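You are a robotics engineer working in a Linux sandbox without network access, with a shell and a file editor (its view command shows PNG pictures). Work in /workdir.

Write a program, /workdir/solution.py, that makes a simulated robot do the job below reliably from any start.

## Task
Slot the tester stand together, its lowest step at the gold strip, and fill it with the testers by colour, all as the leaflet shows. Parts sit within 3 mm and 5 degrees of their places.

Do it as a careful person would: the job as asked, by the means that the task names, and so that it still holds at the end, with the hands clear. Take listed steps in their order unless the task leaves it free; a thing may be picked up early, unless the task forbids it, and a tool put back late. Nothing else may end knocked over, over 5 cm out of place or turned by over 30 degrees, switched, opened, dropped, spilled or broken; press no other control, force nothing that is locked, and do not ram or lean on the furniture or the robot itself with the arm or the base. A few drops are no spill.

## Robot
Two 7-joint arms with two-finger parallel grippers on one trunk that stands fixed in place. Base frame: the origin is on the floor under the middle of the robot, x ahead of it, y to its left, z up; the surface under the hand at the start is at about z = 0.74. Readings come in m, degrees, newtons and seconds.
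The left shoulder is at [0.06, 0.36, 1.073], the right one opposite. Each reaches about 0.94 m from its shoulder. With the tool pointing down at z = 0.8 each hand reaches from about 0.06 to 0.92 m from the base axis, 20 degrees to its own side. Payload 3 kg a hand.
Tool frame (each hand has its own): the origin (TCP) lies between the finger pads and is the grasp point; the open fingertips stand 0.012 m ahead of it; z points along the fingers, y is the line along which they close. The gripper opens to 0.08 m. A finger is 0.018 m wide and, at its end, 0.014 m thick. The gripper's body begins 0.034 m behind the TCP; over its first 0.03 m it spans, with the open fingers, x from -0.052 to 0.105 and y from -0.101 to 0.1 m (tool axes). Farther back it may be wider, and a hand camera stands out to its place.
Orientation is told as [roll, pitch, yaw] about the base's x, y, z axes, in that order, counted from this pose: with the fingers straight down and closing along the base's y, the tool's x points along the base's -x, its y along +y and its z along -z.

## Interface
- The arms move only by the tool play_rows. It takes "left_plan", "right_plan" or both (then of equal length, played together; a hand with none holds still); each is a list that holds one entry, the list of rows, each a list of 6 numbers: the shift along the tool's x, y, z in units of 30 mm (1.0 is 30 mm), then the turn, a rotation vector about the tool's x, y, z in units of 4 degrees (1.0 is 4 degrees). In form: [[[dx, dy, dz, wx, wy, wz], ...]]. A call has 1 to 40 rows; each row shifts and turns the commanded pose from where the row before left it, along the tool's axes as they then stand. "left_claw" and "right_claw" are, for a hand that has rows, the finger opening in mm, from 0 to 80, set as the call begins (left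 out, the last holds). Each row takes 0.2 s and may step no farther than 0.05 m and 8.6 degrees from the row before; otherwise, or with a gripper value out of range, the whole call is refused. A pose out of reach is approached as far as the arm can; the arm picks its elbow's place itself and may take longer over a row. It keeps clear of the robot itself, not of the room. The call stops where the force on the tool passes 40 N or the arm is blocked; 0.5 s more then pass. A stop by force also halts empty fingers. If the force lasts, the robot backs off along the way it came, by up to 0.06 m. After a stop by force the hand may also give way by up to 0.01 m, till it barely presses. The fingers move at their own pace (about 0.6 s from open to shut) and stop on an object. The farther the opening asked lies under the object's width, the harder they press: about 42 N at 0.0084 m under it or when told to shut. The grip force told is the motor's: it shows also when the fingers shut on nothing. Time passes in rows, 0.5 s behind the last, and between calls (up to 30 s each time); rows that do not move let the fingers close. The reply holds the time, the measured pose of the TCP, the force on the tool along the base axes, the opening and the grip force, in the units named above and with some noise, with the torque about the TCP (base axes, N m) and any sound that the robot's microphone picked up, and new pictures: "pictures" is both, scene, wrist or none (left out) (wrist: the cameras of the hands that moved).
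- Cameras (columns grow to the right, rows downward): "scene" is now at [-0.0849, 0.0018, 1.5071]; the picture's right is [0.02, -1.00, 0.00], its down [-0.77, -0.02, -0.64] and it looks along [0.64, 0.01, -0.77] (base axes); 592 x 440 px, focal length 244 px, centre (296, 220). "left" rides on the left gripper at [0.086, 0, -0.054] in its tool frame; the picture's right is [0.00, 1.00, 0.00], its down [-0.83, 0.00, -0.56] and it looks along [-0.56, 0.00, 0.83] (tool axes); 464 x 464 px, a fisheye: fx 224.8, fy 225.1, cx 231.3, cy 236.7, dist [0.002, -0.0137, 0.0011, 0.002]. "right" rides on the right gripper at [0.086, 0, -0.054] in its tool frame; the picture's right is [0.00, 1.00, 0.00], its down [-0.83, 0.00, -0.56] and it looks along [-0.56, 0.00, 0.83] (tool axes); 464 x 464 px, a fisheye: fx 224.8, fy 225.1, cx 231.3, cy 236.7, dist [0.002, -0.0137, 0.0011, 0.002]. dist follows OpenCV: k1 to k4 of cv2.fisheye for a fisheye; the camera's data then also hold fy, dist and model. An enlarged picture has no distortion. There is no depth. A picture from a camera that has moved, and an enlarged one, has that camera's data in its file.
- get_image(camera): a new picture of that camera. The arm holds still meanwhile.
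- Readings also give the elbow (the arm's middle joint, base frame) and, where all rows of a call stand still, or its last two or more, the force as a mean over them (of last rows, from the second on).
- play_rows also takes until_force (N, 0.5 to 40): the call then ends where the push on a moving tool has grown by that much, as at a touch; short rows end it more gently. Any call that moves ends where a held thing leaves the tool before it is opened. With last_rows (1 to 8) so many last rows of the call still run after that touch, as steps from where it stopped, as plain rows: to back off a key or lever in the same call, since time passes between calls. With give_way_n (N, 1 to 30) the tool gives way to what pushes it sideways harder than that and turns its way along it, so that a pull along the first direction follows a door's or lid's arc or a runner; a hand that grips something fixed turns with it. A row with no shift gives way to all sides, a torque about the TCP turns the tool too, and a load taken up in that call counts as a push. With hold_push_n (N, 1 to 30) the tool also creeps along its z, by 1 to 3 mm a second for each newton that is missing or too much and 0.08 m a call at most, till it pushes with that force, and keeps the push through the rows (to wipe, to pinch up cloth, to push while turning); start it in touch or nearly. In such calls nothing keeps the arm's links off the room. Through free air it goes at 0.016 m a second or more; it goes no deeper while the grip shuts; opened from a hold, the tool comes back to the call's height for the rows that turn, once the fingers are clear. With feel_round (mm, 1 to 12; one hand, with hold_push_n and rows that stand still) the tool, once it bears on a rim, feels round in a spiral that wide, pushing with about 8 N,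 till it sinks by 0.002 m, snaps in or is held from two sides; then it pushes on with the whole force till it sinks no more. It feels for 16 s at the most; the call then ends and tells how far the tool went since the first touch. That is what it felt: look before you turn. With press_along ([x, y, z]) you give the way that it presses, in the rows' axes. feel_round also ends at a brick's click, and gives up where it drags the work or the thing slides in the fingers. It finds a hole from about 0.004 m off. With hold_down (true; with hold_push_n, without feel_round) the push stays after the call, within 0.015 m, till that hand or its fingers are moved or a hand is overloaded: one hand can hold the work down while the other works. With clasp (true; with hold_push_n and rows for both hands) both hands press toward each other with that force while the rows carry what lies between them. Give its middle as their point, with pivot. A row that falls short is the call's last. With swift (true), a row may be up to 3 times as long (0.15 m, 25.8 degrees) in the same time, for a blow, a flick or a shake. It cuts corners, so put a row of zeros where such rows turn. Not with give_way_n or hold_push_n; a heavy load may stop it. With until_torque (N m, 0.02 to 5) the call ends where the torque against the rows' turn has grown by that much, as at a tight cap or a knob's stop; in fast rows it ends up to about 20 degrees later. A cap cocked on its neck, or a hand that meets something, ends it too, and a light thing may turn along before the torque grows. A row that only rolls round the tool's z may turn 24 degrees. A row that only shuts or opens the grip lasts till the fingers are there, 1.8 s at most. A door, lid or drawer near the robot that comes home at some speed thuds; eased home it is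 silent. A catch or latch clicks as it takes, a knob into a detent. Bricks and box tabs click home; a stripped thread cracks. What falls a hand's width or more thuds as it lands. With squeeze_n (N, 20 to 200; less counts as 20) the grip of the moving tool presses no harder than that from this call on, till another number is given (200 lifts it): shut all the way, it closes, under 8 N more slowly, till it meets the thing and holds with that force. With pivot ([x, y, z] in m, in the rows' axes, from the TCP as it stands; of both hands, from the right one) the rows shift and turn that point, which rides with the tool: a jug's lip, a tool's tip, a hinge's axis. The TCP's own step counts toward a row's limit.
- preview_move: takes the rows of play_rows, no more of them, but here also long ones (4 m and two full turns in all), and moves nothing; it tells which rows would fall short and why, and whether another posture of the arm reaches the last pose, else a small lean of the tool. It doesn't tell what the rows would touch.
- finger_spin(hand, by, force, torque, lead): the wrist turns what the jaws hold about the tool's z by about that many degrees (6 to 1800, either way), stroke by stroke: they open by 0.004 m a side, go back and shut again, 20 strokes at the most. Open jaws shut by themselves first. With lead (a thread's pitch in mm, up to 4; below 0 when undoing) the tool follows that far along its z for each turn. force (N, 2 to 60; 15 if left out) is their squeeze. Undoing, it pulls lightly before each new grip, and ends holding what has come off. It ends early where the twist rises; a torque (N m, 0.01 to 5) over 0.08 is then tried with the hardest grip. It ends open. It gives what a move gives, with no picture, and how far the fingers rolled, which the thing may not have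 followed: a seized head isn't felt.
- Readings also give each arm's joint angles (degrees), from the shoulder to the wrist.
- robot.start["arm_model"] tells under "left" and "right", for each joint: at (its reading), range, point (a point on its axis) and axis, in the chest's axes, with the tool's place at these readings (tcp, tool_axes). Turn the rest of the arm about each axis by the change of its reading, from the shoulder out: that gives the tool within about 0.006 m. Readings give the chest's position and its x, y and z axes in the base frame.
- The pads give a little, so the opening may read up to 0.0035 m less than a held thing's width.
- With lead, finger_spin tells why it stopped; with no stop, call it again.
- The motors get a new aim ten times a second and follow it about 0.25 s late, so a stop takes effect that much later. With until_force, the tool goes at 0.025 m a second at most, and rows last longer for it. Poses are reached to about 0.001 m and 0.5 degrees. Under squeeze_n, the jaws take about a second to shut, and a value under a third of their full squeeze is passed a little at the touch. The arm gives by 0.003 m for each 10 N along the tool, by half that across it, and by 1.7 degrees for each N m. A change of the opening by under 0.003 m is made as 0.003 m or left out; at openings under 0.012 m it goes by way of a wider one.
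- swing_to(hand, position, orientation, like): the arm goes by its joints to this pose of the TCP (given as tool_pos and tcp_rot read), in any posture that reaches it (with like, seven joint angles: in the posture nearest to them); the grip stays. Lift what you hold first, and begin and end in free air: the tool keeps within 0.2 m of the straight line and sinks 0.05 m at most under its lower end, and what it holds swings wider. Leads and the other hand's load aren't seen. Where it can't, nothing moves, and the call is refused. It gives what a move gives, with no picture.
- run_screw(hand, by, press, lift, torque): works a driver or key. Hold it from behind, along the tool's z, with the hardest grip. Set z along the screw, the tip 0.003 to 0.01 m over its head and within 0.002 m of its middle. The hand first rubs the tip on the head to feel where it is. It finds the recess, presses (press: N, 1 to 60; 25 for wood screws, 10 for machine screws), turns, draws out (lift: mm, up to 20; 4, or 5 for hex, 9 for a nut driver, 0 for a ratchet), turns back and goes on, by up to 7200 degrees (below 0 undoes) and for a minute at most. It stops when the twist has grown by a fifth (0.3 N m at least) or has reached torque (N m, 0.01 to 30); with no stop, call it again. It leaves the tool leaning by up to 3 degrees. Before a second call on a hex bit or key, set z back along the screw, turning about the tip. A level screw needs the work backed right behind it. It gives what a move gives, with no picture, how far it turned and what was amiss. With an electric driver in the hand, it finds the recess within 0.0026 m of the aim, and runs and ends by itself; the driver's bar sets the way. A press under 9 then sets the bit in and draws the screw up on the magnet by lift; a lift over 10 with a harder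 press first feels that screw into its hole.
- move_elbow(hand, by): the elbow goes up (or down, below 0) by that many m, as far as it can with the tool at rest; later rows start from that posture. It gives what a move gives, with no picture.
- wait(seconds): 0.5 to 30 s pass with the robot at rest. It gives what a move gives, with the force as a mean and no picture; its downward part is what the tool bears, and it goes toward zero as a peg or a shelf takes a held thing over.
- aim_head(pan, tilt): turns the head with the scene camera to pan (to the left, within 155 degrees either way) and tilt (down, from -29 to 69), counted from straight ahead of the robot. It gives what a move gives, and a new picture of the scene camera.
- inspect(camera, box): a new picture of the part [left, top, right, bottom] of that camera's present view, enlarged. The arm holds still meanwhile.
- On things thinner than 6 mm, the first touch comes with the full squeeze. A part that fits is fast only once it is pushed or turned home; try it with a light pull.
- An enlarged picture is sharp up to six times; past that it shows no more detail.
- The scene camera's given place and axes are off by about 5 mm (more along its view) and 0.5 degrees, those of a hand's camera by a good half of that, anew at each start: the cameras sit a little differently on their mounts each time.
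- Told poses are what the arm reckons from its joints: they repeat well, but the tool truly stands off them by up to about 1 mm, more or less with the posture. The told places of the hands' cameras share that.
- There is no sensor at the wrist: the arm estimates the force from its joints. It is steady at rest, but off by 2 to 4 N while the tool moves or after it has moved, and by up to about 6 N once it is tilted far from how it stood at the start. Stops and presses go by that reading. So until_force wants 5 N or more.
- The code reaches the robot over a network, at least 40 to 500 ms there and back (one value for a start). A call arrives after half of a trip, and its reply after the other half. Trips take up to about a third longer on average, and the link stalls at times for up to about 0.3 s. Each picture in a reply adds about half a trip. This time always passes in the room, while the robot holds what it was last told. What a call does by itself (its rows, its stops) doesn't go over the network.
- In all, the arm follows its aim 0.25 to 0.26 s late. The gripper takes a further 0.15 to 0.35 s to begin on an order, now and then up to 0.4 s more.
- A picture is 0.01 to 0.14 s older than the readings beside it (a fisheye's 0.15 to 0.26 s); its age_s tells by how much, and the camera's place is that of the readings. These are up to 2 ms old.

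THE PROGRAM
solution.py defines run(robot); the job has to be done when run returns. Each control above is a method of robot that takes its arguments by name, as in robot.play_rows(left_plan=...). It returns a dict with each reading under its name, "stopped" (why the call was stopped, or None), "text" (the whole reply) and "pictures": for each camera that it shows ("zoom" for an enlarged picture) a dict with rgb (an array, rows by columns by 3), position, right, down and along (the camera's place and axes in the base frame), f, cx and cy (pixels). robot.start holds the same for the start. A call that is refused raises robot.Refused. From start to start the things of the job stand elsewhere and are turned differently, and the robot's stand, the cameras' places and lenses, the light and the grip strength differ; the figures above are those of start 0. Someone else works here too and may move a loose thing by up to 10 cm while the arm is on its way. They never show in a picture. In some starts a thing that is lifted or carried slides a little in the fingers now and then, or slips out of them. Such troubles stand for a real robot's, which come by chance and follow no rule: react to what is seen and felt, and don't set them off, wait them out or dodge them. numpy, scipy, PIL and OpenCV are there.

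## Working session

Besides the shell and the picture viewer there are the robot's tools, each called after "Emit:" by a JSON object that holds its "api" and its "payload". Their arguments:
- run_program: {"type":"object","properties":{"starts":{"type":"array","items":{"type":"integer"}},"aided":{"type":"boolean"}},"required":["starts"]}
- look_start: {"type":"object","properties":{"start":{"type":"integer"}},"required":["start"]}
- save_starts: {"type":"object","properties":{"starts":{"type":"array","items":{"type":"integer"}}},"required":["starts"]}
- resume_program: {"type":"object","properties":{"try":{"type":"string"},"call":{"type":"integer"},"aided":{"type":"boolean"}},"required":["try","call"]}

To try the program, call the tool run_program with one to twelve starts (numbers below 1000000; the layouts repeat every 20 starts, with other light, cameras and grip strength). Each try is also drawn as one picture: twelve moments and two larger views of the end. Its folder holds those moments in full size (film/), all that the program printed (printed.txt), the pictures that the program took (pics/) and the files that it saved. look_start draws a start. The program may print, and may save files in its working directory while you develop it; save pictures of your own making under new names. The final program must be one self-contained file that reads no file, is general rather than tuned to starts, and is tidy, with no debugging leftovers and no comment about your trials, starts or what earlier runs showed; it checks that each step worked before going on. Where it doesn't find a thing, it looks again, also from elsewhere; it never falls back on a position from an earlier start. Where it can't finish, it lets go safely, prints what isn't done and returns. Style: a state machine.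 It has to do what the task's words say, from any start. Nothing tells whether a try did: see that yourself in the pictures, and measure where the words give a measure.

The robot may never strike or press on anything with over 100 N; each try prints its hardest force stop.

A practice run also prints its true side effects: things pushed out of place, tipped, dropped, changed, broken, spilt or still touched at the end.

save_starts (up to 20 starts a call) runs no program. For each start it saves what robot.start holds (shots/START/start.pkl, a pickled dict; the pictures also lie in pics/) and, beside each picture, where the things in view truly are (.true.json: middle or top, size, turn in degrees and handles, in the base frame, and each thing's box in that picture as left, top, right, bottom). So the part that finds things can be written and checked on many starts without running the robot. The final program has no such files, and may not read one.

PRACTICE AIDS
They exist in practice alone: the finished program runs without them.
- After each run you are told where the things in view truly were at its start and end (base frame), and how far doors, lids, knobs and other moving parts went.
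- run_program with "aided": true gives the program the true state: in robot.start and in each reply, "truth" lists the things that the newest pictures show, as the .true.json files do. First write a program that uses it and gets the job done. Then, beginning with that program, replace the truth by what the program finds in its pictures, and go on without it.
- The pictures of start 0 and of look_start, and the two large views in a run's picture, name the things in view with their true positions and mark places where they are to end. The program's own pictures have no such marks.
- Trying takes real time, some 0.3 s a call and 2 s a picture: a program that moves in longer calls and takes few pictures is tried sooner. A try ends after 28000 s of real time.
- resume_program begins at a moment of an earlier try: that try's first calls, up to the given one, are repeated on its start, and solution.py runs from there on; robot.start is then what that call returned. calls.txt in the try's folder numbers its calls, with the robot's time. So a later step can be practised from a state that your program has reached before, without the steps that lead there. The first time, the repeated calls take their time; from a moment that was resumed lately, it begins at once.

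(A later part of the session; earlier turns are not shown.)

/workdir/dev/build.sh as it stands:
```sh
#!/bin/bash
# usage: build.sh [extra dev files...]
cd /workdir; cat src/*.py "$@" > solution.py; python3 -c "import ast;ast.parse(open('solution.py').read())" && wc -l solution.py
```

Emit:
{"api": "run_program", "payload": {"starts": [238,222], "aided": true}}

```text
start 238: the program ran to its end; ended at 196 s after 105 calls; force stops 0; side effects: none; picture: runs/041_start238/film.png
truly, at the start (base frame, m): stand plinth middle [0.611, 0.053, 0.753], turned -91.0 degrees; stepped cheek middle [0.599, -0.161, 0.82], turned 5.0 degrees; stepped cheek middle [0.603, -0.211, 0.82], turned 5.0 degrees; cross brace middle [0.607, -0.261, 0.766], turned 5.0 degrees; header sign middle [0.611, -0.31, 0.801], turned 5.0 degrees; tester pot middle [0.379, -0.019, 0.76], turned -38.0 degrees; tester pot middle [0.425, 0.202, 0.76], turned -33.0 degrees; tester pot middle [0.393, -0.205, 0.76], turned -125.0 degrees; pot shelf middle [0.603, 0.349, 0.746], turned 2.0 degrees; tester dropper middle [0.359, 0.268, 0.784], turned 36.0 degrees; tester dropper middle [0.458, -0.38, 0.784], turned 132.0 degrees; tester dropper middle [0.425, 0.341, 0.784], turned 88.0 degrees; tester dropper middle [0.374, -0.113, 0.784], turned 41.0 degrees; bottle shelf middle [0.613, 0.259, 0.746], turned 0.0 degrees; tester spray middle [0.441, 0.28, 0.784], turned 103.0 degrees; tester spray middle [0.37, 0.127, 0.784], turned 140.0 degrees
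truly, at the end (base frame, m): stand plinth middle [0.611, 0.053, 0.753], turned -91.0 degrees; stepped cheek middle [0.599, -0.161, 0.82], turned 5.0 degrees; stepped cheek middle [0.603, -0.211, 0.82], turned 5.0 degrees; cross brace middle [0.607, -0.261, 0.766], turned 5.0 degrees; header sign middle [0.645, -0.475, 0.795], turned 0.0 degrees; tester pot middle [0.379, -0.019, 0.76], turned -38.0 degrees; tester pot middle [0.425, 0.202, 0.76], turned -33.0 degrees; tester pot middle [0.393, -0.205, 0.76], turned -125.0 degrees; pot shelf middle [0.603, 0.349, 0.746], turned 2.0 degrees; tester dropper middle [0.359, 0.268, 0.784], turned 36.0 degrees; tester dropper middle [0.458, -0.38, 0.784], turned 132.0 degrees; tester dropper middle [0.425, 0.341, 0.784], turned 88.0 degrees; tester dropper middle [0.374, -0.113, 0.784], turned 41.0 degrees; bottle shelf middle [0.613, 0.259, 0.746], turned 0.0 degrees; tester spray middle [0.441, 0.28, 0.784], turned 103.0 degrees; tester spray middle [0.37, 0.127, 0.784], turned 140.0 degrees
parked [([670.0, -425.0, 795.0], 0.0)]
parked [([646.0, -476.0, 795.0], 0.0)]
parked [([670.0, -426.0, 795.0], 0.0)]
parked [([645.0, -476.0, 795.0], 0.0)]
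parked [([669.0, -426.0, 795.0], 0.0)]
parked [([645.0, -475.0, 795.0], 0.0)]

start 222: the program ran to its end; ended at 198 s after 105 calls; force stops 0; side effects: none; picture: runs/041_start222/film.png
truly, at the start (base frame, m): stand plinth middle [0.591, 0.016, 0.753], turned -101.0 degrees; stepped cheek middle [0.59, -0.181, 0.82], turned 2.0 degrees; stepped cheek middle [0.592, -0.231, 0.82], turned 2.0 degrees; cross brace middle [0.594, -0.281, 0.766], turned 2.0 degrees; header sign middle [0.596, -0.331, 0.801], turned 2.0 degrees; tester pot middle [0.433, -0.407, 0.76], turned -12.0 degrees; tester pot middle [0.34, 0.242, 0.76], turned -74.0 degrees; tester pot middle [0.373, -0.21, 0.76], turned 105.0 degrees; pot shelf middle [0.589, 0.322, 0.746], turned -1.0 degrees; tester dropper middle [0.413, 0.209, 0.784], turned -92.0 degrees; tester dropper middle [0.642, -0.395, 0.784], turned -61.0 degrees; tester dropper middle [0.346, -0.117, 0.784], turned 28.0 degrees; tester dropper middle [0.413, -0.121, 0.784], turned 5.0 degrees; bottle shelf middle [0.589, 0.222, 0.746], turned 2.0 degrees; tester spray middle [0.41, -0.046, 0.784], turned -177.0 degrees; tester spray middle [0.513, -0.436, 0.784], turned -116.0 degrees
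truly, at the end (base frame, m): stand plinth middle [0.591, 0.016, 0.753], turned -101.0 degrees; stepped cheek middle [0.59, -0.181, 0.82], turned 2.0 degrees; stepped cheek middle [0.592, -0.231, 0.82], turned 2.0 degrees; cross brace middle [0.594, -0.281, 0.766], turned 2.0 degrees; header sign middle [0.596, -0.576, 0.795], turned 0.0 degrees; tester pot middle [0.433, -0.407, 0.76], turned -12.0 degrees; tester pot middle [0.34, 0.242, 0.76], turned -74.0 degrees; tester pot middle [0.373, -0.21, 0.76], turned 105.0 degrees; pot shelf middle [0.589, 0.322, 0.746], turned -1.0 degrees; tester dropper middle [0.413, 0.209, 0.784], turned -92.0 degrees; tester dropper middle [0.642, -0.395, 0.784], turned -61.0 degrees; tester dropper middle [0.346, -0.117, 0.784], turned 28.0 degrees; tester dropper middle [0.413, -0.121, 0.784], turned 5.0 degrees; bottle shelf middle [0.589, 0.222, 0.746], turned 2.0 degrees; tester spray middle [0.41, -0.046, 0.784], turned -177.0 degrees; tester spray middle [0.513, -0.436, 0.784], turned -116.0 degrees
parked [([621.0, -525.0, 795.0], 0.0)]
parked [([596.0, -575.0, 795.0], 0.0)]
parked [([622.0, -525.0, 795.0], 0.0)]
parked [([596.0, -576.0, 795.0], 0.0)]
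parked [([622.0, -524.0, 795.0], 0.0)]
parked [([596.0, -576.0, 795.0], 0.0)]
```

```bash
cd /workdir && rm -rf tmp/src_ctx12a && cp -r src tmp/src_ctx12b && dev/build.sh dev/log.py && df -h /workdir | tail -1
```

```text
2143 solution.py
/dev/vda        252G  6.3G   75G   8% /
```

Emit:
{"api": "run_program", "payload": {"starts": [309,310,311,312,313,314,315,316,317,318,319,321]}}

```text
start 309: the program ran to its end; ended at 723 s after 439 calls; force stops 0; side effects: none; picture: runs/042_start309/film.png
truly, at the start (base frame, m): stand plinth middle [0.808, 0.091, 0.753], turned -180.0 degrees; stepped cheek middle [0.716, -0.075, 0.82], turned 4.0 degrees; stepped cheek middle [0.72, -0.125, 0.82], turned 4.0 degrees; cross brace middle [0.724, -0.175, 0.766], turned 4.0 degrees; header sign middle [0.727, -0.225, 0.801], turned 4.0 degrees; tester pot middle [0.516, 0.09, 0.76], turned -132.0 degrees; tester pot middle [0.487, 0.006, 0.76], turned 178.0 degrees; tester pot middle [0.443, -0.285, 0.76], turned -24.0 degrees; pot shelf middle [0.695, 0.413, 0.746], turned -179.0 degrees; tester dropper middle [0.483, 0.214, 0.784], turned -97.0 degrees; tester dropper middle [0.499, -0.166, 0.784], turned -85.0 degrees; tester dropper middle [0.603, 0.026, 0.784], turned 42.0 degrees; tester dropper middle [0.429, -0.185, 0.784], turned -3.0 degrees; bottle shelf middle [0.697, 0.323, 0.746], turned 2.0 degrees; tester spray middle [0.425, 0.384, 0.784], turned -59.0 degrees; tester spray middle [0.438, -0.101, 0.784], turned 62.0 degrees
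truly, at the end (base frame, m): stand plinth middle [0.729, 0.125, 0.753], turned 179.0 degrees; stepped cheek middle [0.837, 0.119, 0.826], turned -91.0 degrees; stepped cheek middle [0.621, 0.122, 0.826], turned -91.0 degrees; cross brace middle [0.729, 0.115, 0.797], turned -1.0 degrees; header sign middle [0.728, 0.033, 0.92], turned -1.0 degrees; tester pot middle [0.795, 0.191, 0.81], turned 137.0 degrees; tester pot middle [0.731, 0.192, 0.81], turned -171.0 degrees; tester pot middle [0.667, 0.193, 0.81], turned -29.0 degrees; pot shelf middle [0.731, 0.193, 0.792], turned 179.0 degrees; tester dropper middle [0.805, 0.135, 0.866], turned 7.0 degrees; tester dropper middle [0.755, 0.135, 0.866], turned -75.0 degrees; tester dropper middle [0.706, 0.136, 0.866], turned -37.0 degrees; tester dropper middle [0.655, 0.137, 0.866], turned -8.0 degrees; bottle shelf middle [0.729, 0.077, 0.856], turned -1.0 degrees; tester spray middle [0.804, 0.076, 0.898], turned -29.0 degrees; tester spray middle [0.754, 0.077, 0.898], turned 73.0 degrees
The stand is built and filled.

start 310: the program ran to its end; ended at 136 s after 72 calls; force stops 1, the hardest at 40 N; side effects: none; picture: runs/042_start310/film.png
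truly, at the start (base frame, m): stand plinth middle [0.689, -0.013, 0.753], turned 91.0 degrees; stepped cheek middle [0.58, -0.213, 0.82], turned 12.0 degrees; stepped cheek middle [0.59, -0.262, 0.82], turned 12.0 degrees; cross brace middle [0.6, -0.311, 0.766], turned 12.0 degrees; header sign middle [0.61, -0.36, 0.801], turned 12.0 degrees; tester pot middle [0.444, 0.029, 0.76], turned -44.0 degrees; tester pot middle [0.327, 0.27, 0.76], turned 157.0 degrees; tester pot middle [0.371, -0.28, 0.76], turned 45.0 degrees; pot shelf middle [0.574, 0.282, 0.746], turned -3.0 degrees; tester dropper middle [0.374, 0.118, 0.784], turned -102.0 degrees; tester dropper middle [0.401, -0.143, 0.784], turned -132.0 degrees; tester dropper middle [0.412, 0.317, 0.784], turned 114.0 degrees; tester dropper middle [0.375, 0.025, 0.784], turned -34.0 degrees; bottle shelf middle [0.568, 0.186, 0.746], turned -7.0 degrees; tester spray middle [0.419, 0.408, 0.784], turned -136.0 degrees; tester spray middle [0.329, -0.039, 0.784], turned -11.0 degrees
truly, at the end (base frame, m): stand plinth middle [0.607, -0.011, 0.753], turned 93.0 degrees; stepped cheek middle [0.601, -0.136, 0.771], turned -1.0 degrees; stepped cheek middle [0.59, -0.262, 0.82], turned 12.0 degrees; cross brace middle [0.6, -0.311, 0.766], turned 12.0 degrees; header sign middle [0.61, -0.36, 0.801], turned 12.0 degrees; tester pot middle [0.444, 0.029, 0.76], turned -44.0 degrees; tester pot middle [0.327, 0.27, 0.76], turned 157.0 degrees; tester pot middle [0.371, -0.28, 0.76], turned 45.0 degrees; pot shelf middle [0.574, 0.282, 0.746], turned -3.0 degrees; tester dropper middle [0.374, 0.118, 0.784], turned -102.0 degrees; tester dropper middle [0.401, -0.143, 0.784], turned -132.0 degrees;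 tester dropper middle [0.412, 0.317, 0.784], turned 114.0 degrees; tester dropper middle [0.375, 0.025, 0.784], turned -34.0 degrees; bottle shelf middle [0.568, 0.186, 0.746], turned -7.0 degrees; tester spray middle [0.419, 0.408, 0.784], turned -136.0 degrees; tester spray middle [0.329, -0.039, 0.784], turned -11.0 degrees
Not done: left cheek, right cheek, cross brace, pot shelf, middle shelf, top shelf, header sign, pink spray, purple spray, teal spray, black spray, brown dropper, red dropper, orange dropper, blue dropper, white pot, yellow pot, green pot

start 311: the program ran to its end; ended at 826 s after 457 calls; force stops 1, the hardest at 40 N; side effects: none; picture: runs/042_start311/film.png
truly, at the start (base frame, m): stand plinth middle [0.571, 0.074, 0.753], turned -91.0 degrees; stepped cheek middle [0.568, -0.104, 0.82], turned -1.0 degrees; stepped cheek middle [0.567, -0.154, 0.82], turned -1.0 degrees; cross brace middle [0.567, -0.204, 0.766], turned -1.0 degrees; header sign middle [0.566, -0.254, 0.801], turned -1.0 degrees; tester pot middle [0.348, -0.343, 0.76], turned -50.0 degrees; tester pot middle [0.388, 0.333, 0.76], turned -71.0 degrees; tester pot middle [0.541, -0.355, 0.76], turned -126.0 degrees; pot shelf middle [0.599, 0.345, 0.746], turned -2.0 degrees; tester dropper middle [0.404, 0.399, 0.784], turned -51.0 degrees; tester dropper middle [0.727, -0.377, 0.784], turned -26.0 degrees; tester dropper middle [0.384, 0.082, 0.784], turned 112.0 degrees; tester dropper middle [0.339, -0.157, 0.784], turned 93.0 degrees; bottle shelf middle [0.567, 0.259, 0.746], turned 1.0 degrees; tester spray middle [0.343, 0.451, 0.784], turned -124.0 degrees; tester spray middle [0.377, -0.274, 0.784], turned -12.0 degrees
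truly, at the end (base frame, m): stand plinth middle [0.571, 0.074, 0.753], turned -91.0 degrees; stepped cheek middle [0.579, 0.182, 0.826], turned -1.0 degrees; stepped cheek middle [0.573, -0.034, 0.826], turned -1.0 degrees; cross brace middle [0.581, 0.074, 0.797], turned -91.0 degrees; header sign middle [0.663, 0.072, 0.92], turned -91.0 degrees; tester pot middle [0.505, 0.14, 0.81], turned 148.0 degrees; tester pot middle [0.504, 0.076, 0.81], turned 109.0 degrees; tester pot middle [0.502, 0.012, 0.81], turned 119.0 degrees; pot shelf middle [0.504, 0.076, 0.792], turned 89.0 degrees; tester dropper middle [0.563, 0.15, 0.866], turned 128.0 degrees; tester dropper middle [0.561, 0.099, 0.866], turned -91.0 degrees; tester dropper middle [0.561, 0.049, 0.866], turned 108.0 degrees; tester dropper middle [0.559, -0.001, 0.866], turned 178.0 degrees; bottle shelf middle [0.619, 0.073, 0.856], turned 88.0 degrees; tester spray middle [0.622, 0.148, 0.898], turned 145.0 degrees; tester spray middle [0.62, 0.098, 0.898], turned 163.0 degrees
The stand is built and filled.

start 312: the program ran to its end; ended at 880 s after 414 calls; force stops 0; side effects: none; picture: runs/042_start312/film.png
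truly, at the start (base frame, m): stand plinth middle [0.711, -0.055, 0.753], turned -94.0 degrees; stepped cheek middle [0.73, -0.243, 0.82], turned -2.0 degrees; stepped cheek middle [0.728, -0.293, 0.82], turned -2.0 degrees; cross brace middle [0.726, -0.343, 0.766], turned -2.0 degrees; header sign middle [0.724, -0.393, 0.801], turned -2.0 degrees; tester pot middle [0.524, -0.293, 0.76], turned 112.0 degrees; tester pot middle [0.514, 0.035, 0.76], turned 54.0 degrees; tester pot middle [0.684, -0.507, 0.76], turned -111.0 degrees; pot shelf middle [0.685, 0.255, 0.746], turned 0.0 degrees; tester dropper middle [0.5, 0.396, 0.784], turned -51.0 degrees; tester dropper middle [0.437, -0.289, 0.784], turned 110.0 degrees; tester dropper middle [0.463, 0.254, 0.784], turned -34.0 degrees; tester dropper middle [0.514, -0.08, 0.784], turned 135.0 degrees; bottle shelf middle [0.642, 0.162, 0.746], turned -10.0 degrees; tester spray middle [0.47, 0.142, 0.784], turned 156.0 degrees; tester spray middle [0.433, -0.36, 0.784], turned 166.0 degrees
truly, at the end (base frame, m): stand plinth middle [0.711, -0.055, 0.753], turned -94.0 degrees; stepped cheek middle [0.723, 0.053, 0.826], turned -4.0 degrees; stepped cheek middle [0.71, -0.163, 0.826], turned -4.0 degrees; cross brace middle [0.722, -0.055, 0.797], turned 86.0 degrees; header sign middle [0.804, -0.061, 0.92], turned 86.0 degrees; tester pot middle [0.649, 0.014, 0.81], turned 18.0 degrees; tester pot middle [0.644, -0.05, 0.81], turned 63.0 degrees; tester pot middle [0.641, -0.114, 0.81], turned -117.0 degrees; pot shelf middle [0.644, -0.05, 0.792], turned 86.0 degrees; tester dropper middle [0.706, 0.02, 0.866], turned 35.0 degrees; tester dropper middle [0.703, -0.029, 0.866], turned -47.0 degrees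; tester dropper middle [0.699, -0.079, 0.866], turned 155.0 degrees; tester dropper middle [0.696, -0.129, 0.866], turned 69.0 degrees; bottle shelf middle [0.759, -0.057, 0.856], turned 86.0 degrees; tester spray middle [0.764, 0.018, 0.898], turned -87.0 degrees; tester spray middle [0.76, -0.032, 0.898], turned 24.0 degrees
The stand is built and filled.

start 313: the program ran to its end; ended at 768 s after 421 calls; force stops 0; side effects: none; picture: runs/042_start313/film.png
truly, at the start (base frame, m): stand plinth middle [0.71, -0.075, 0.753], turned -81.0 degrees; stepped cheek middle [0.722, -0.32, 0.82], turned -6.0 degrees; stepped cheek middle [0.717, -0.369, 0.82], turned -6.0 degrees; cross brace middle [0.712, -0.419, 0.766], turned -6.0 degrees; header sign middle [0.706, -0.469, 0.801], turned -6.0 degrees; tester pot middle [0.512, -0.014, 0.76], turned 21.0 degrees; tester pot middle [0.497, 0.091, 0.76], turned 13.0 degrees; tester pot middle [0.5, -0.361, 0.76], turned 24.0 degrees; pot shelf middle [0.663, 0.244, 0.746], turned 15.0 degrees; tester dropper middle [0.505, 0.246, 0.784], turned -178.0 degrees; tester dropper middle [0.5, -0.433, 0.784], turned -113.0 degrees; tester dropper middle [0.493, 0.176, 0.784], turned 131.0 degrees; tester dropper middle [0.441, 0.119, 0.784], turned -85.0 degrees; bottle shelf middle [0.691, 0.127, 0.746], turned -3.0 degrees; tester spray middle [0.463, -0.263, 0.784], turned 93.0 degrees; tester spray middle [0.478, -0.142, 0.784], turned 78.0 degrees
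truly, at the end (base frame, m): stand plinth middle [0.695, -0.072, 0.753], turned -80.0 degrees; stepped cheek middle [0.682, 0.035, 0.826], turned 10.0 degrees; stepped cheek middle [0.718, -0.178, 0.826], turned 10.0 degrees; cross brace middle [0.705, -0.071, 0.797], turned 100.0 degrees; header sign middle [0.786, -0.057, 0.92], turned 100.0 degrees; tester pot middle [0.618, -0.02, 0.81], turned 16.0 degrees; tester pot middle [0.628, -0.083, 0.81], turned 20.0 degrees; tester pot middle [0.639, -0.146, 0.81], turned -60.0 degrees; pot shelf middle [0.629, -0.083, 0.792], turned 100.0 degrees; tester dropper middle [0.672, 0.001, 0.866], turned -64.0 degrees; tester dropper middle [0.681, -0.049, 0.866], turned 178.0 degrees; tester dropper middle [0.69, -0.098, 0.866], turned -103.0 degrees; tester dropper middle [0.697, -0.148, 0.866], turned -138.0 degrees; bottle shelf middle [0.685, -0.073, 0.824], turned 100.0 degrees; tester spray middle [0.729, 0.01, 0.898], turned -18.0 degrees; tester spray middle [0.739, -0.039, 0.898], turned -6.0 degrees
The stand is built and filled.

start 314: the program ran to its end; ended at 785 s after 432 calls; force stops 0; side effects: none; picture: runs/042_start314/film.png
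truly, at the start (base frame, m): stand plinth middle [0.649, -0.038, 0.753], turned -92.0 degrees; stepped cheek middle [0.65, -0.238, 0.82], turned 6.0 degrees; stepped cheek middle [0.655, -0.288, 0.82], turned 6.0 degrees; cross brace middle [0.66, -0.338, 0.766], turned 6.0 degrees; header sign middle [0.665, -0.388, 0.801], turned 6.0 degrees; tester pot middle [0.461, -0.042, 0.76], turned -29.0 degrees; tester pot middle [0.484, 0.047, 0.76], turned -168.0 degrees; tester pot middle [0.411, -0.292, 0.76], turned -173.0 degrees; pot shelf middle [0.611, 0.235, 0.746], turned 10.0 degrees; tester dropper middle [0.433, 0.419, 0.784], turned -33.0 degrees; tester dropper middle [0.44, -0.413, 0.784], turned 98.0 degrees; tester dropper middle [0.447, 0.126, 0.784], turned -22.0 degrees; tester dropper middle [0.398, -0.003, 0.784], turned -102.0 degrees; bottle shelf middle [0.652, 0.144, 0.746], turned 0.0 degrees; tester spray middle [0.632, 0.437, 0.784], turned 58.0 degrees; tester spray middle [0.437, -0.208, 0.784], turned -48.0 degrees
truly, at the end (base frame, m): stand plinth middle [0.649, -0.038, 0.753], turned -92.0 degrees; stepped cheek middle [0.658, 0.07, 0.826], turned -2.0 degrees; stepped cheek middle [0.651, -0.146, 0.826], turned -2.0 degrees; cross brace middle [0.659, -0.038, 0.797], turned 88.0 degrees; header sign middle [0.741, -0.041, 0.92], turned 88.0 degrees; tester pot middle [0.584, 0.029, 0.81], turned -31.0 degrees; tester pot middle [0.582, -0.035, 0.81], turned -159.0 degrees; tester pot middle [0.58, -0.099, 0.81], turned 17.0 degrees; pot shelf middle [0.582, -0.036, 0.792], turned -92.0 degrees; tester dropper middle [0.641, 0.037, 0.866], turned 116.0 degrees; tester dropper middle [0.64, -0.013, 0.866], turned -42.0 degrees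; tester dropper middle [0.638, -0.064, 0.866], turned -26.0 degrees; tester dropper middle [0.636, -0.114, 0.866], turned 164.0 degrees; bottle shelf middle [0.639, -0.038, 0.824], turned 88.0 degrees; tester spray middle [0.7, 0.035, 0.898], turned 132.0 degrees; tester spray middle [0.699, -0.015, 0.898], turned 172.0 degrees
The stand is built and filled.

start 315: the program ran to its end; ended at 709 s after 405 calls; force stops 0; side effects: none; picture: runs/042_start315/film.png
truly, at the start (base frame, m): stand plinth middle [0.504, -0.08, 0.753], turned 2.0 degrees; stepped cheek middle [0.505, -0.281, 0.82], turned -17.0 degrees; stepped cheek middle [0.49, -0.329, 0.82], turned -17.0 degrees; cross brace middle [0.476, -0.377, 0.766], turned -17.0 degrees; header sign middle [0.461, -0.425, 0.801], turned -17.0 degrees; tester pot middle [0.253, -0.436, 0.76], turned -91.0 degrees; tester pot middle [0.346, 0.42, 0.76], turned -59.0 degrees; tester pot middle [0.309, -0.031, 0.76], turned -87.0 degrees; pot shelf middle [0.468, 0.262, 0.746], turned 0.0 degrees; tester dropper middle [0.242, 0.158, 0.784], turned -177.0 degrees; tester dropper middle [0.234, -0.135, 0.784], turned 7.0 degrees; tester dropper middle [0.314, 0.055, 0.784], turned 140.0 degrees; tester dropper middle [0.481, 0.084, 0.784], turned -7.0 degrees; bottle shelf middle [0.485, 0.17, 0.746], turned 0.0 degrees; tester spray middle [0.311, -0.147, 0.784], turned 138.0 degrees; tester spray middle [0.242, -0.274, 0.784], turned -106.0 degrees
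truly, at the end (base frame, m): stand plinth middle [0.504, -0.08, 0.753], turned 2.0 degrees; stepped cheek middle [0.396, -0.079, 0.826], turned 92.0 degrees; stepped cheek middle [0.612, -0.072, 0.826], turned 92.0 degrees; cross brace middle [0.504, -0.07, 0.797], turned 2.0 degrees; header sign middle [0.501, 0.012, 0.92], turned -178.0 degrees; tester pot middle [0.443, -0.149, 0.81], turned -118.0 degrees; tester pot middle [0.507, -0.148, 0.81], turned -30.0 degrees; tester pot middle [0.571, -0.146, 0.81], turned -14.0 degrees; pot shelf middle [0.507, -0.148, 0.792], turned 2.0 degrees; tester dropper middle [0.43, -0.093, 0.866], turned 170.0 degrees; tester dropper middle [0.48, -0.091, 0.866], turned -99.0 degrees; tester dropper middle [0.53, -0.09, 0.866], turned -132.0 degrees; tester dropper middle [0.58, -0.088, 0.866], turned -144.0 degrees; bottle shelf middle [0.502, -0.032, 0.856], turned 2.0 degrees; tester spray middle [0.427, -0.034, 0.898], turned -25.0 degrees; tester spray middle [0.478, -0.033, 0.898], turned 132.0 degrees
The stand is built and filled.

start 316: the program ran to its end; ended at 1066 s after 516 calls; force stops 2, the hardest at 40 N; side effects: none; picture: runs/042_start316/film.png
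truly, at the start (base frame, m): stand plinth middle [0.768, 0.037, 0.753], turned -180.0 degrees; stepped cheek middle [0.704, -0.121, 0.82], turned -2.0 degrees; stepped cheek middle [0.702, -0.171, 0.82], turned -2.0 degrees; cross brace middle [0.701, -0.22, 0.766], turned -2.0 degrees; header sign middle [0.699, -0.27, 0.801], turned -2.0 degrees; tester pot middle [0.556, -0.395, 0.76], turned 82.0 degrees; tester pot middle [0.468, 0.466, 0.76], turned 118.0 degrees; tester pot middle [0.484, -0.215, 0.76], turned -113.0 degrees; pot shelf middle [0.619, 0.316, 0.746], turned 4.0 degrees; tester dropper middle [0.459, 0.318, 0.784], turned 90.0 degrees; tester dropper middle [0.754, -0.406, 0.784], turned 74.0 degrees; tester dropper middle [0.524, -0.011, 0.784], turned -178.0 degrees; tester dropper middle [0.464, -0.329, 0.784], turned -68.0 degrees; bottle shelf middle [0.658, 0.207, 0.746], turned 6.0 degrees; tester spray middle [0.578, 0.064, 0.784], turned -34.0 degrees; tester spray middle [0.579, -0.045, 0.784], turned 157.0 degrees
truly, at the end (base frame, m): stand plinth middle [0.696, 0.034, 0.753], turned 178.0 degrees; stepped cheek middle [0.804, 0.025, 0.826], turned -92.0 degrees; stepped cheek middle [0.589, 0.032, 0.826], turned -92.0 degrees; cross brace middle [0.696, 0.024, 0.797], turned -2.0 degrees; header sign middle [0.694, -0.058, 0.92], turned -2.0 degrees; tester pot middle [0.763, 0.099, 0.81], turned 170.0 degrees; tester pot middle [0.699, 0.1, 0.81], turned 144.0 degrees; tester pot middle [0.635, 0.103, 0.81], turned -117.0 degrees; pot shelf middle [0.699, 0.101, 0.792], turned -2.0 degrees; tester dropper middle [0.772, 0.042, 0.866], turned 148.0 degrees; tester dropper middle [0.722, 0.044, 0.866], turned -70.0 degrees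; tester dropper middle [0.673, 0.044, 0.866], turned -91.0 degrees; tester dropper middle [0.623, 0.047, 0.866], turned -72.0 degrees; bottle shelf middle [0.696, -0.015, 0.856], turned -2.0 degrees; tester spray middle [0.771, -0.017, 0.898], turned -95.0 degrees; tester spray middle [0.721, -0.016, 0.898], turned 18.0 degrees
The stand is built and filled.

start 317: the program ran to its end; ended at 759 s after 406 calls; force stops 0; side effects: none; picture: runs/042_start317/film.png
truly, at the start (base frame, m): stand plinth middle [0.503, -0.039, 0.753], turned -94.0 degrees; stepped cheek middle [0.602, -0.226, 0.82], turned -1.0 degrees; stepped cheek middle [0.601, -0.276, 0.82], turned -1.0 degrees; cross brace middle [0.6, -0.326, 0.766], turned -1.0 degrees; header sign middle [0.6, -0.376, 0.801], turned -1.0 degrees; tester pot middle [0.328, -0.224, 0.76], turned 41.0 degrees; tester pot middle [0.268, 0.221, 0.76], turned 18.0 degrees; tester pot middle [0.354, -0.375, 0.76], turned -47.0 degrees; pot shelf middle [0.471, 0.265, 0.746], turned 3.0 degrees; tester dropper middle [0.29, 0.123, 0.784], turned 20.0 degrees; tester dropper middle [0.387, -0.3, 0.784], turned 150.0 degrees; tester dropper middle [0.295, 0.35, 0.784], turned -6.0 degrees; tester dropper middle [0.258, -0.144, 0.784], turned 39.0 degrees; bottle shelf middle [0.471, 0.184, 0.746], turned 0.0 degrees; tester spray middle [0.291, -0.043, 0.784], turned -90.0 degrees; tester spray middle [0.341, -0.445, 0.784], turned -4.0 degrees
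truly, at the end (base frame, m): stand plinth middle [0.503, -0.039, 0.753], turned -94.0 degrees; stepped cheek middle [0.516, 0.069, 0.826], turned -4.0 degrees; stepped cheek middle [0.5, -0.147, 0.826], turned -4.0 degrees; cross brace middle [0.513, -0.039, 0.797], turned 86.0 degrees; header sign middle [0.595, -0.046, 0.92], turned 86.0 degrees; tester pot middle [0.44, 0.029, 0.81], turned 52.0 degrees; tester pot middle [0.436, -0.034, 0.81], turned -49.0 degrees; tester pot middle [0.431, -0.098, 0.81], turned 171.0 degrees; pot shelf middle [0.435, -0.034, 0.792], turned -94.0 degrees; tester dropper middle [0.498, 0.037, 0.866], turned -14.0 degrees; tester dropper middle [0.494, -0.014, 0.866], turned -36.0 degrees; tester dropper middle [0.49, -0.064, 0.866], turned 154.0 degrees; tester dropper middle [0.487, -0.113, 0.866], turned 77.0 degrees; bottle shelf middle [0.551, -0.043, 0.856], turned 86.0 degrees; tester spray middle [0.556, 0.032, 0.898], turned 101.0 degrees; tester spray middle [0.553, -0.017, 0.898], turned -146.0 degrees
The stand is built and filled.

start 318: the program ran to its end; ended at 693 s after 378 calls; force stops 0; side effects: none; picture: runs/042_start318/film.png
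truly, at the start (base frame, m): stand plinth middle [0.611, 0.053, 0.753], turned -91.0 degrees; stepped cheek middle [0.599, -0.161, 0.82], turned 5.0 degrees; stepped cheek middle [0.603, -0.211, 0.82], turned 5.0 degrees; cross brace middle [0.607, -0.261, 0.766], turned 5.0 degrees; header sign middle [0.612, -0.31, 0.801], turned 5.0 degrees; tester pot middle [0.379, -0.019, 0.76], turned -38.0 degrees; tester pot middle [0.425, 0.202, 0.76], turned -33.0 degrees; tester pot middle [0.393, -0.205, 0.76], turned -125.0 degrees; pot shelf middle [0.603, 0.349, 0.746], turned 2.0 degrees; tester dropper middle [0.358, 0.268, 0.784], turned 36.0 degrees; tester dropper middle [0.458, -0.38, 0.784], turned 132.0 degrees; tester dropper middle [0.425, 0.341, 0.784], turned 88.0 degrees; tester dropper middle [0.374, -0.113, 0.784], turned 41.0 degrees; bottle shelf middle [0.613, 0.259, 0.746], turned 0.0 degrees; tester spray middle [0.441, 0.28, 0.784], turned 103.0 degrees; tester spray middle [0.37, 0.127, 0.784], turned 140.0 degrees
truly, at the end (base frame, m): stand plinth middle [0.611, 0.053, 0.753], turned -91.0 degrees; stepped cheek middle [0.618, 0.161, 0.826], turned -1.0 degrees; stepped cheek middle [0.615, -0.055, 0.826], turned -1.0 degrees; cross brace middle [0.622, 0.053, 0.797], turned -91.0 degrees; header sign middle [0.703, 0.052, 0.92], turned 89.0 degrees; tester pot middle [0.545, 0.117, 0.81], turned -23.0 degrees; tester pot middle [0.544, 0.053, 0.81], turned 144.0 degrees; tester pot middle [0.544, -0.011, 0.81], turned 66.0 degrees; pot shelf middle [0.544, 0.053, 0.792], turned 89.0 degrees; tester dropper middle [0.601, 0.128, 0.866], turned -99.0 degrees; tester dropper middle [0.602, 0.078, 0.866], turned 8.0 degrees; tester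 dropper middle [0.602, 0.027, 0.866], turned -95.0 degrees; tester dropper middle [0.602, -0.023, 0.866], turned 68.0 degrees; bottle shelf middle [0.659, 0.052, 0.856], turned 89.0 degrees; tester spray middle [0.66, 0.126, 0.898], turned -78.0 degrees; tester spray middle [0.66, 0.076, 0.898], turned 2.0 degrees
The stand is built and filled.

start 319: the program ran to its end; ended at 741 s after 395 calls; force stops 0; side effects: none; picture: runs/042_start319/film.png
truly, at the start (base frame, m): stand plinth middle [0.615, -0.019, 0.753], turned -174.0 degrees; stepped cheek middle [0.666, -0.229, 0.82], turned -14.0 degrees; stepped cheek middle [0.654, -0.277, 0.82], turned -14.0 degrees; cross brace middle [0.641, -0.326, 0.766], turned -14.0 degrees; header sign middle [0.629, -0.374, 0.801], turned -14.0 degrees; tester pot middle [0.398, -0.136, 0.76], turned 6.0 degrees; tester pot middle [0.416, 0.016, 0.76], turned -90.0 degrees; tester pot middle [0.342, -0.062, 0.76], turned -79.0 degrees; pot shelf middle [0.559, 0.32, 0.746], turned -2.0 degrees; tester dropper middle [0.401, 0.388, 0.784], turned 81.0 degrees; tester dropper middle [0.352, -0.405, 0.784], turned -149.0 degrees; tester dropper middle [0.402, 0.45, 0.784], turned -168.0 degrees; tester dropper middle [0.423, -0.278, 0.784], turned -61.0 degrees; bottle shelf middle [0.556, 0.221, 0.746], turned 3.0 degrees; tester spray middle [0.399, 0.125, 0.784], turned -10.0 degrees; tester spray middle [0.349, 0.201, 0.784], turned 22.0 degrees
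truly, at the end (base frame, m): stand plinth middle [0.615, -0.019, 0.753], turned -174.0 degrees; stepped cheek middle [0.723, -0.012, 0.826], turned -84.0 degrees; stepped cheek middle [0.508, -0.036, 0.826], turned -84.0 degrees; cross brace middle [0.616, -0.029, 0.797], turned -174.0 degrees; header sign middle [0.625, -0.11, 0.92], turned 6.0 degrees; tester pot middle [0.672, 0.055, 0.81], turned -59.0 degrees; tester pot middle [0.608, 0.048, 0.81], turned -155.0 degrees; tester pot middle [0.545, 0.041, 0.81], turned -45.0 degrees; pot shelf middle [0.608, 0.048, 0.792], turned 6.0 degrees; tester dropper middle [0.688, 0.0, 0.866], turned 118.0 degrees; tester dropper middle [0.639, -0.006, 0.866], turned -132.0 degrees; tester dropper middle [0.589, -0.011, 0.866], turned -90.0 degrees; tester dropper middle [0.54, -0.017, 0.866], turned -59.0 degrees; bottle shelf middle [0.62, -0.066, 0.856], turned 6.0 degrees; tester spray middle [0.694, -0.058, 0.898], turned 57.0 degrees; tester spray middle [0.645, -0.064, 0.898], turned 101.0 degrees
The stand is built and filled.

start 321: the program ran to its end; ended at 825 s after 485 calls; force stops 0; side effects: none; picture: runs/042_start321/film.png
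truly, at the start (base frame, m): stand plinth middle [0.722, 0.112, 0.753], turned -92.0 degrees; stepped cheek middle [0.706, -0.13, 0.82], turned 16.0 degrees; stepped cheek middle [0.719, -0.178, 0.82], turned 16.0 degrees; cross brace middle [0.733, -0.226, 0.766], turned 16.0 degrees; header sign middle [0.747, -0.274, 0.801], turned 16.0 degrees; tester pot middle [0.528, 0.037, 0.76], turned -57.0 degrees; tester pot middle [0.433, 0.261, 0.76], turned 125.0 degrees; tester pot middle [0.461, -0.334, 0.76], turned -69.0 degrees; pot shelf middle [0.695, 0.416, 0.746], turned 1.0 degrees; tester dropper middle [0.779, 0.581, 0.784], turned -26.0 degrees; tester dropper middle [0.5, -0.138, 0.784], turned -74.0 degrees; tester dropper middle [0.473, -0.027, 0.784], turned -34.0 degrees; tester dropper middle [0.423, 0.359, 0.784], turned 79.0 degrees; bottle shelf middle [0.691, 0.311, 0.746], turned 2.0 degrees; tester spray middle [0.615, 0.581, 0.784], turned 174.0 degrees; tester spray middle [0.441, -0.208, 0.784], turned -9.0 degrees
truly, at the end (base frame, m): stand plinth middle [0.664, 0.114, 0.753], turned -91.0 degrees; stepped cheek middle [0.672, 0.222, 0.826], turned -1.0 degrees; stepped cheek middle [0.667, 0.006, 0.826], turned -1.0 degrees; cross brace middle [0.675, 0.114, 0.797], turned 89.0 degrees; header sign middle [0.756, 0.112, 0.92], turned 89.0 degrees; tester pot middle [0.599, 0.18, 0.81], turned -43.0 degrees; tester pot middle [0.597, 0.117, 0.81], turned -59.0 degrees; tester pot middle [0.596, 0.052, 0.81], turned 152.0 degrees; pot shelf middle [0.597, 0.116, 0.792], turned 89.0 degrees; tester dropper middle [0.655, 0.19, 0.866], turned -45.0 degrees; tester dropper middle [0.654, 0.14, 0.866], turned -49.0 degrees; tester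 dropper middle [0.653, 0.091, 0.866], turned -23.0 degrees; tester dropper middle [0.652, 0.04, 0.866], turned -91.0 degrees; bottle shelf middle [0.713, 0.113, 0.856], turned 89.0 degrees; tester spray middle [0.715, 0.188, 0.898], turned -112.0 degrees; tester spray middle [0.713, 0.138, 0.898], turned -133.0 degrees
The stand is built and filled.
```

```bash
cd /workdir && sed -n '/STATE take left cheek/,$p' runs/042_start310/log.txt | grep -v "pr 8 \|find " | cut -c1-190 | head -70
```

```text
103.2 #54 STATE take left cheek right turn 0 grip [0] seating True
109.8 #55     swing l 0  [ 359.8  600.2 1129.8] [  0.1 -28.  -72. ] F [ 0.5  0.8 -1.5] gap 80.1  stops so far: 1, the hardest at 40 N
113.8 #56     swing r 0  [ 608.5 -207.7  900. ] [ -0.2 -19.8  11.3] F [ 0.8 -0.5 -0.4] gap 80.1  stops so far: 1, the hardest at 40 N
115.0 #57     play_ r 3 {'right_claw': 26.0} [ 608.4 -207.8  884.9] [ -0.3 -20.1  11.4] F [-1.1  1.1 -0.7] gap 26.0  stops so far: 1, the hardest at 40 N
115.0 #57    LOOK right 57
115.0 #57       fit group19 pr 5.0 d [ 1.2  0.8  0.  -0.   0.  -0.1] q 0.82 698 0.7
115.0 #57       fit group1 pr 5.0 d [ 0.5  0.4  0.  -0.  -0.  -0.1] q 0.92 517 0.8
116.3 #58     play_ r 2  [ 609.2 -206.4  860.5] [ -0.3 -20.1  11.4] F [-1.1 -0.9  0.7] gap 26.0  stops so far: 1, the hardest at 40 N
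118.3 #59     play_ r 1 {'until_force': 10} [ 609.5 -206.7  824.3] [ -0.2 -20.1  11.4] F [-1.1 -0.6  2. ] gap 26.0  stops so far: 1, the hardest at 40 N
119.5 #60     play_ r 1 {'right_claw': 0.0} [ 609.5 -206.8  824.2] [ -0.2 -20.1  11.4] F [-0.9  0.1  1.5] gap 8.8  stops so far: 1, the hardest at 40 N
120.7 #61     play_ r 3  [ 609.2 -207.2  848.8] [ -0.3 -20.1  11.3] F [-0.6 -1.  -1.8] gap 8.8  stops so far: 1, the hardest at 40 N
120.7 #61 STATE put left cheek right turn 0 grip [0] seating True
122.2 #62     play_ r 4  [ 609.1 -207.1  995.6] [ -0.1 -19.9  11.3] F [ 0.1 -0.2  0. ] gap 0.0 STOP the held thing left the tool stops so far: 1, the hardest at 40 N
122.2 #62 STATE recover
123.7 #63 STATE failed left cheek
123.7 #63 STATE choose
123.7 #63 STATE search
124.5 #64     play_ l 1  [ 360.   600.2 1130.1] [  0.  -28.  -71.9] F [ 1.1  0.2 -0.7] gap 80.1  stops so far: 1, the hardest at 40 N
125.2 #65     play_ r 1  [ 609.1 -207.6 1010.1] [ -0.2 -19.9  11.3] F [0.1 0.1 0.1] gap 0.0  stops so far: 1, the hardest at 40 N
127.1 #66     swing r 0  [ 599.  -116.5 1005.7] [ -0.2  10.2 -33.7] F [-0.2 -2.  -0.4] gap 0.0  stops so far: 1, the hardest at 40 N
128.1 #67     play_ r 2  [ 599.2 -117.  1005.8] [ -0.1  10.2 -33.6] F [-0.2 -2.1 -0.7] gap 0.0  stops so far: 1, the hardest at 40 N
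128.1 #67    LOOK right 67
131.3 #68     swing r 0  [ 589.3 -301.5 1005.8] [ 0.1  9.8 64. ] F [0.1 0.  1.8] gap 0.0  stops so far: 1, the hardest at 40 N
132.2 #69     play_ r 2  [ 589.3 -301.3 1005.8] [ 0.1  9.8 64. ] F [ 0.1 -0.1  2. ] gap 0.0  stops so far: 1, the hardest at 40 N
132.2 #69    LOOK right 69
134.9 #70     swing r 0  [ 359.6 -600.1 1130.1] [ -0.1 -28.2  72.1] F [-0.6  1.   0. ] gap 0.0  stops so far: 1, the hardest at 40 N
135.9 #72    SIDE scene 72 f 1008
135.9 #72       fit group1 pr 3 d [-0.6  3.8  2.  -0.1 -0.  -0. ] q 0.71 622 1.0
135.9 #72       fit CHEEK pr 1.5 d [-1.9 -0.4  3.7  0.2 -3.5 -0.7] q 0.20 667 2.1
135.9 #72       fit CHEEK pr 3 d [ 0.4 -0.2  2.8  1.  -8.2 -0.3] q 0.18 686 2.1
135.9 #72    SEATED left cheek q 0.20 h 9.9
135.9 #72       fit CHEEK pr 5 d [ 1.1  2.3  0.  -0.  -0.   0.7] q 0.12 799 2.3
135.9 #72       fit CHEEK pr 5 d [  2.5 -11.    0.   -0.    0.   -0.9] q 0.33 1012 2.8
135.9 #72       fit CHEEK pr 5 d [ 3.6  2.4 -0.   0.  -0.   1.2] q 0.11 761 2.2
135.9 #72       fit CHEEK pr 5 d [-8.5 -3.5 -0.   0.  -0.   2.1] q 0.13 714 2.0
135.9 #72       fit CHEEK pr 5 d [-1.4  1.9  0.  -0.  -0.  -1.6] q 0.13 794 2.2
135.9 #72       fit CHEEK pr 5 d [-5.4  2.1  0.   0.  -0.   2.8] q 0.48 715 2.0
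135.9 #72       fit CHEEK pr 5 d [ 3.5  2.3 -0.  -0.   0.  -3.3] q 0.15 709 1.9
135.9 #72    DROPPED left cheek True [ 598.9 -195.9  766.2  -85.     1.3   -0.6]
135.9 #72 STATE choose
135.9 #72 STATE choose
135.9 #72 STATE choose
135.9 #72 STATE choose
135.9 #72 STATE choose
135.9 #72 STATE choose
135.9 #72 STATE choose
135.9 #72 STATE choose
135.9 #72 STATE choose
135.9 #72 STATE choose
135.9 #72 STATE choose
135.9 #72 STATE choose
135.9 #72 STATE finish
135.9 #72 STATE report
```

View /workdir/runs/042_start310/film.png

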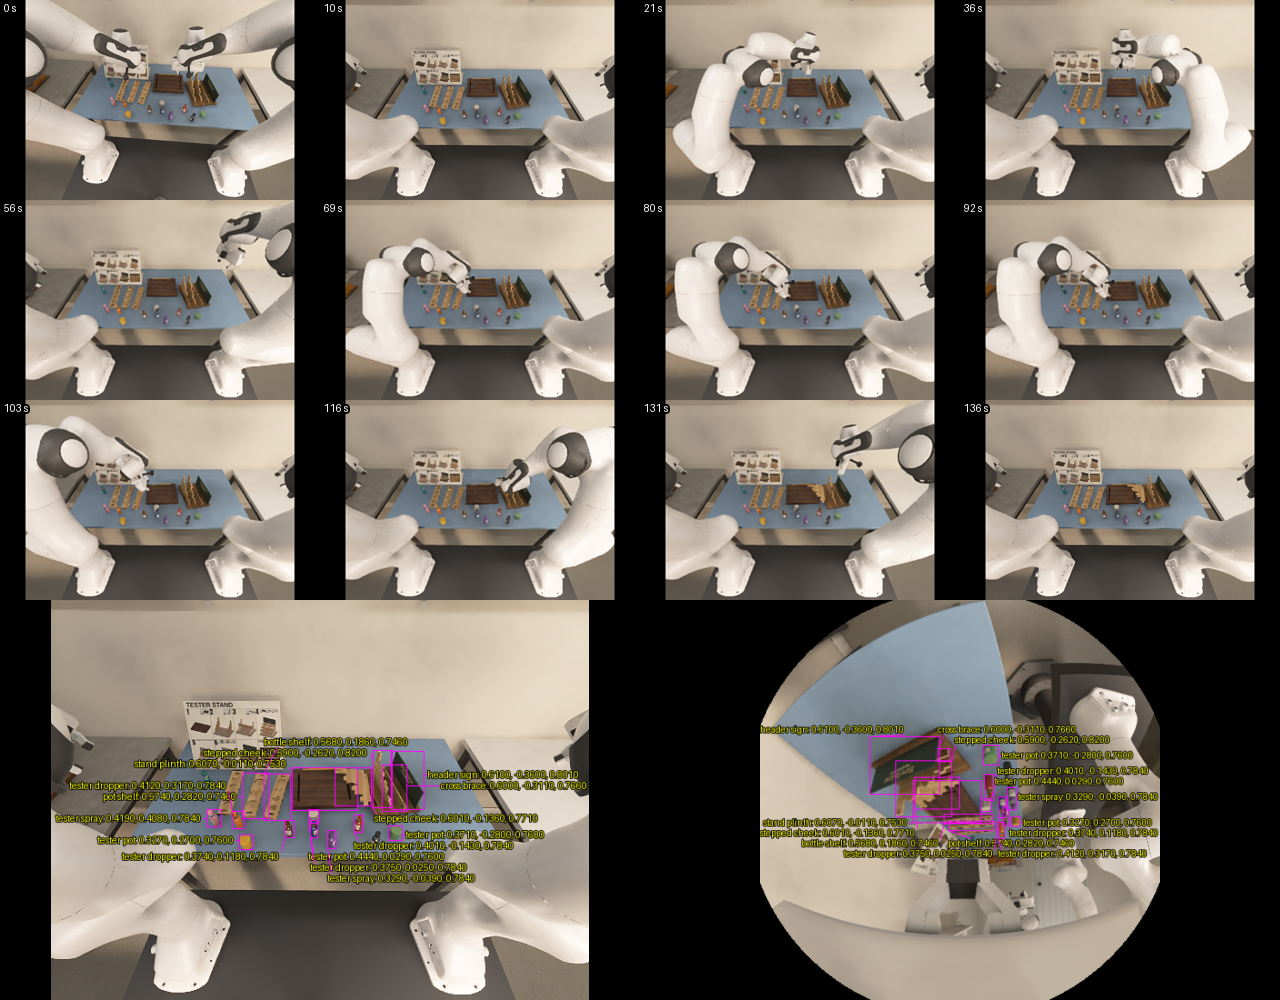

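```bash
cd /workdir && for s in 310 311 316; do echo == $s; grep -n "STOP" runs/042_start$s/log.txt | grep -v "as much as was asked" | cut -c1-220; done; for s in 309 311 312 313 314 315 316 317 318 319 321; do echo "$s: $(grep -c 'STATE failed' runs/042_start$s/log.txt) $(grep 'STATE failed\|SLID \|DROPPED\|LYING' runs/042_start$s/log.txt | cut -c7-60 | tr '\n' ';' | cut -c1-500)"; done
```

```text
== 310
75: 78.0 #36     play_ l 3  [611.2  96.3 776.8] [-0.2 35.3 91.8] F [-0.9  0.  -0.2] gap 79.8 STOP the force on the tool passed its limit at 40 N (the readings are from after the stop) stops so far: 1, the hardest at 40 N
120:122.2 #62     play_ r 4  [ 609.1 -207.1  995.6] [ -0.1 -19.9  11.3] F [ 0.1 -0.2  0. ] gap 0.0 STOP the held thing left the tool stops so far: 1, the hardest at 40 N
== 311
505:348.7 #200     play_ l 1 {'left_claw': 0.0} [343.6 451.8 810.8] [  -0.1  -27.9 -120. ] F [ 1.5 -0.9  4.6] gap 18.2 STOP the force on the tool passed its limit at 40 N (the readings are from after the stop) stops so f
1065:775.5 #425     play_ r 4  [ 539.4 -355.1  957.3] [  0.1 -19.8  75.1] F [-0.2 -0.4  0.4] gap 6.0 STOP the held thing left the tool stops so far: 1, the hardest at 40 N
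== 316
221:244.1 #102     play_ r 3  [629.3   8.3 779.7] [ -0.6  35.5 179.4] F [0.7 1.6 0.6] gap 80.1 STOP the force on the tool passed its limit at 40 N (the readings are from after the stop) stops so far: 1, the hardest at 40
246:268.8 #116     play_ r 3  [606.6   8.8 779. ] [ -0.3  35.9 178.5] F [2.2 1.8 2.3] gap 80.1 STOP the force on the tool passed its limit at 40 N (the readings are from after the stop) stops so far: 2, the hardest at 40
309: 0 
311: 10 #118 STATE failed pot shelf;#120 STATE failed pot shelf;#204 STATE failed pink spray;#207 STATE failed pink spray;#209 STATE failed pink spray;#211 STATE failed pink spray;#213 STATE failed pink spray;#223 STATE failed pink spray;#287 STATE failed black spray;#426 STATE failed green pot;
312: 1 #316 STATE failed orange dropper;
313: 0 #123    SLID cross brace [-0.3  0.   0.8  0.   0.1  0.;
314: 2 #134    SLID pot shelf [-1.1  0.  -1.3  0.   1.4  0. ];#136 STATE failed pot shelf;#139    SLID pot shelf [ 0.1  0.  -0.1  0.   0.2  0. ];#142    SLID pot shelf [-0.1  0.  -0.2  0.   0.1  0. ];#145    SLID pot shelf [-0.2  0.   0.3  0.   0.2  0. ];#147 STATE failed pot shelf;#150    SLID pot shelf [ 0.1  0.  -0.  -0.   0.  -0. ];#153    SLID pot shelf [ 0.  -0.  -0.2  0.   0.1  0. ];#156    SLID pot shelf [ 0.1  0.  -0.1  0.   0.1  0. ];#316    SLID brown dropper [-4.5  0.   3.5  0.   3.6  ;
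315: 2 #134 STATE failed middle shelf;#135 STATE failed middle shelf;
316: 0 
317: 0 
318: 0 
319: 0 
321: 3 #62    SLID left cheek [ 9.4  0.  22.3  0.  -0.2  0. ];#111 STATE failed cross brace;#120    DROPPED header sign True [ 711.  -284.7  754.8;#151    SLID cross brace [-0.5  0.  -0.3  0.   0.1  0.;#156    SLID cross brace [-0.2  0.   0.4  0.  -0.1  0.;#190 STATE failed pot shelf;#199    DROPPED pot shelf True [611.8 138.9 802.5   9.;#338    SLID black spray [ 8.   0.  22.5  0.   1.   0.;#363 STATE failed brown dropper;#366    SLID brown dropper [ 2.2  0.  -1.2  0.   0.9  ;
```

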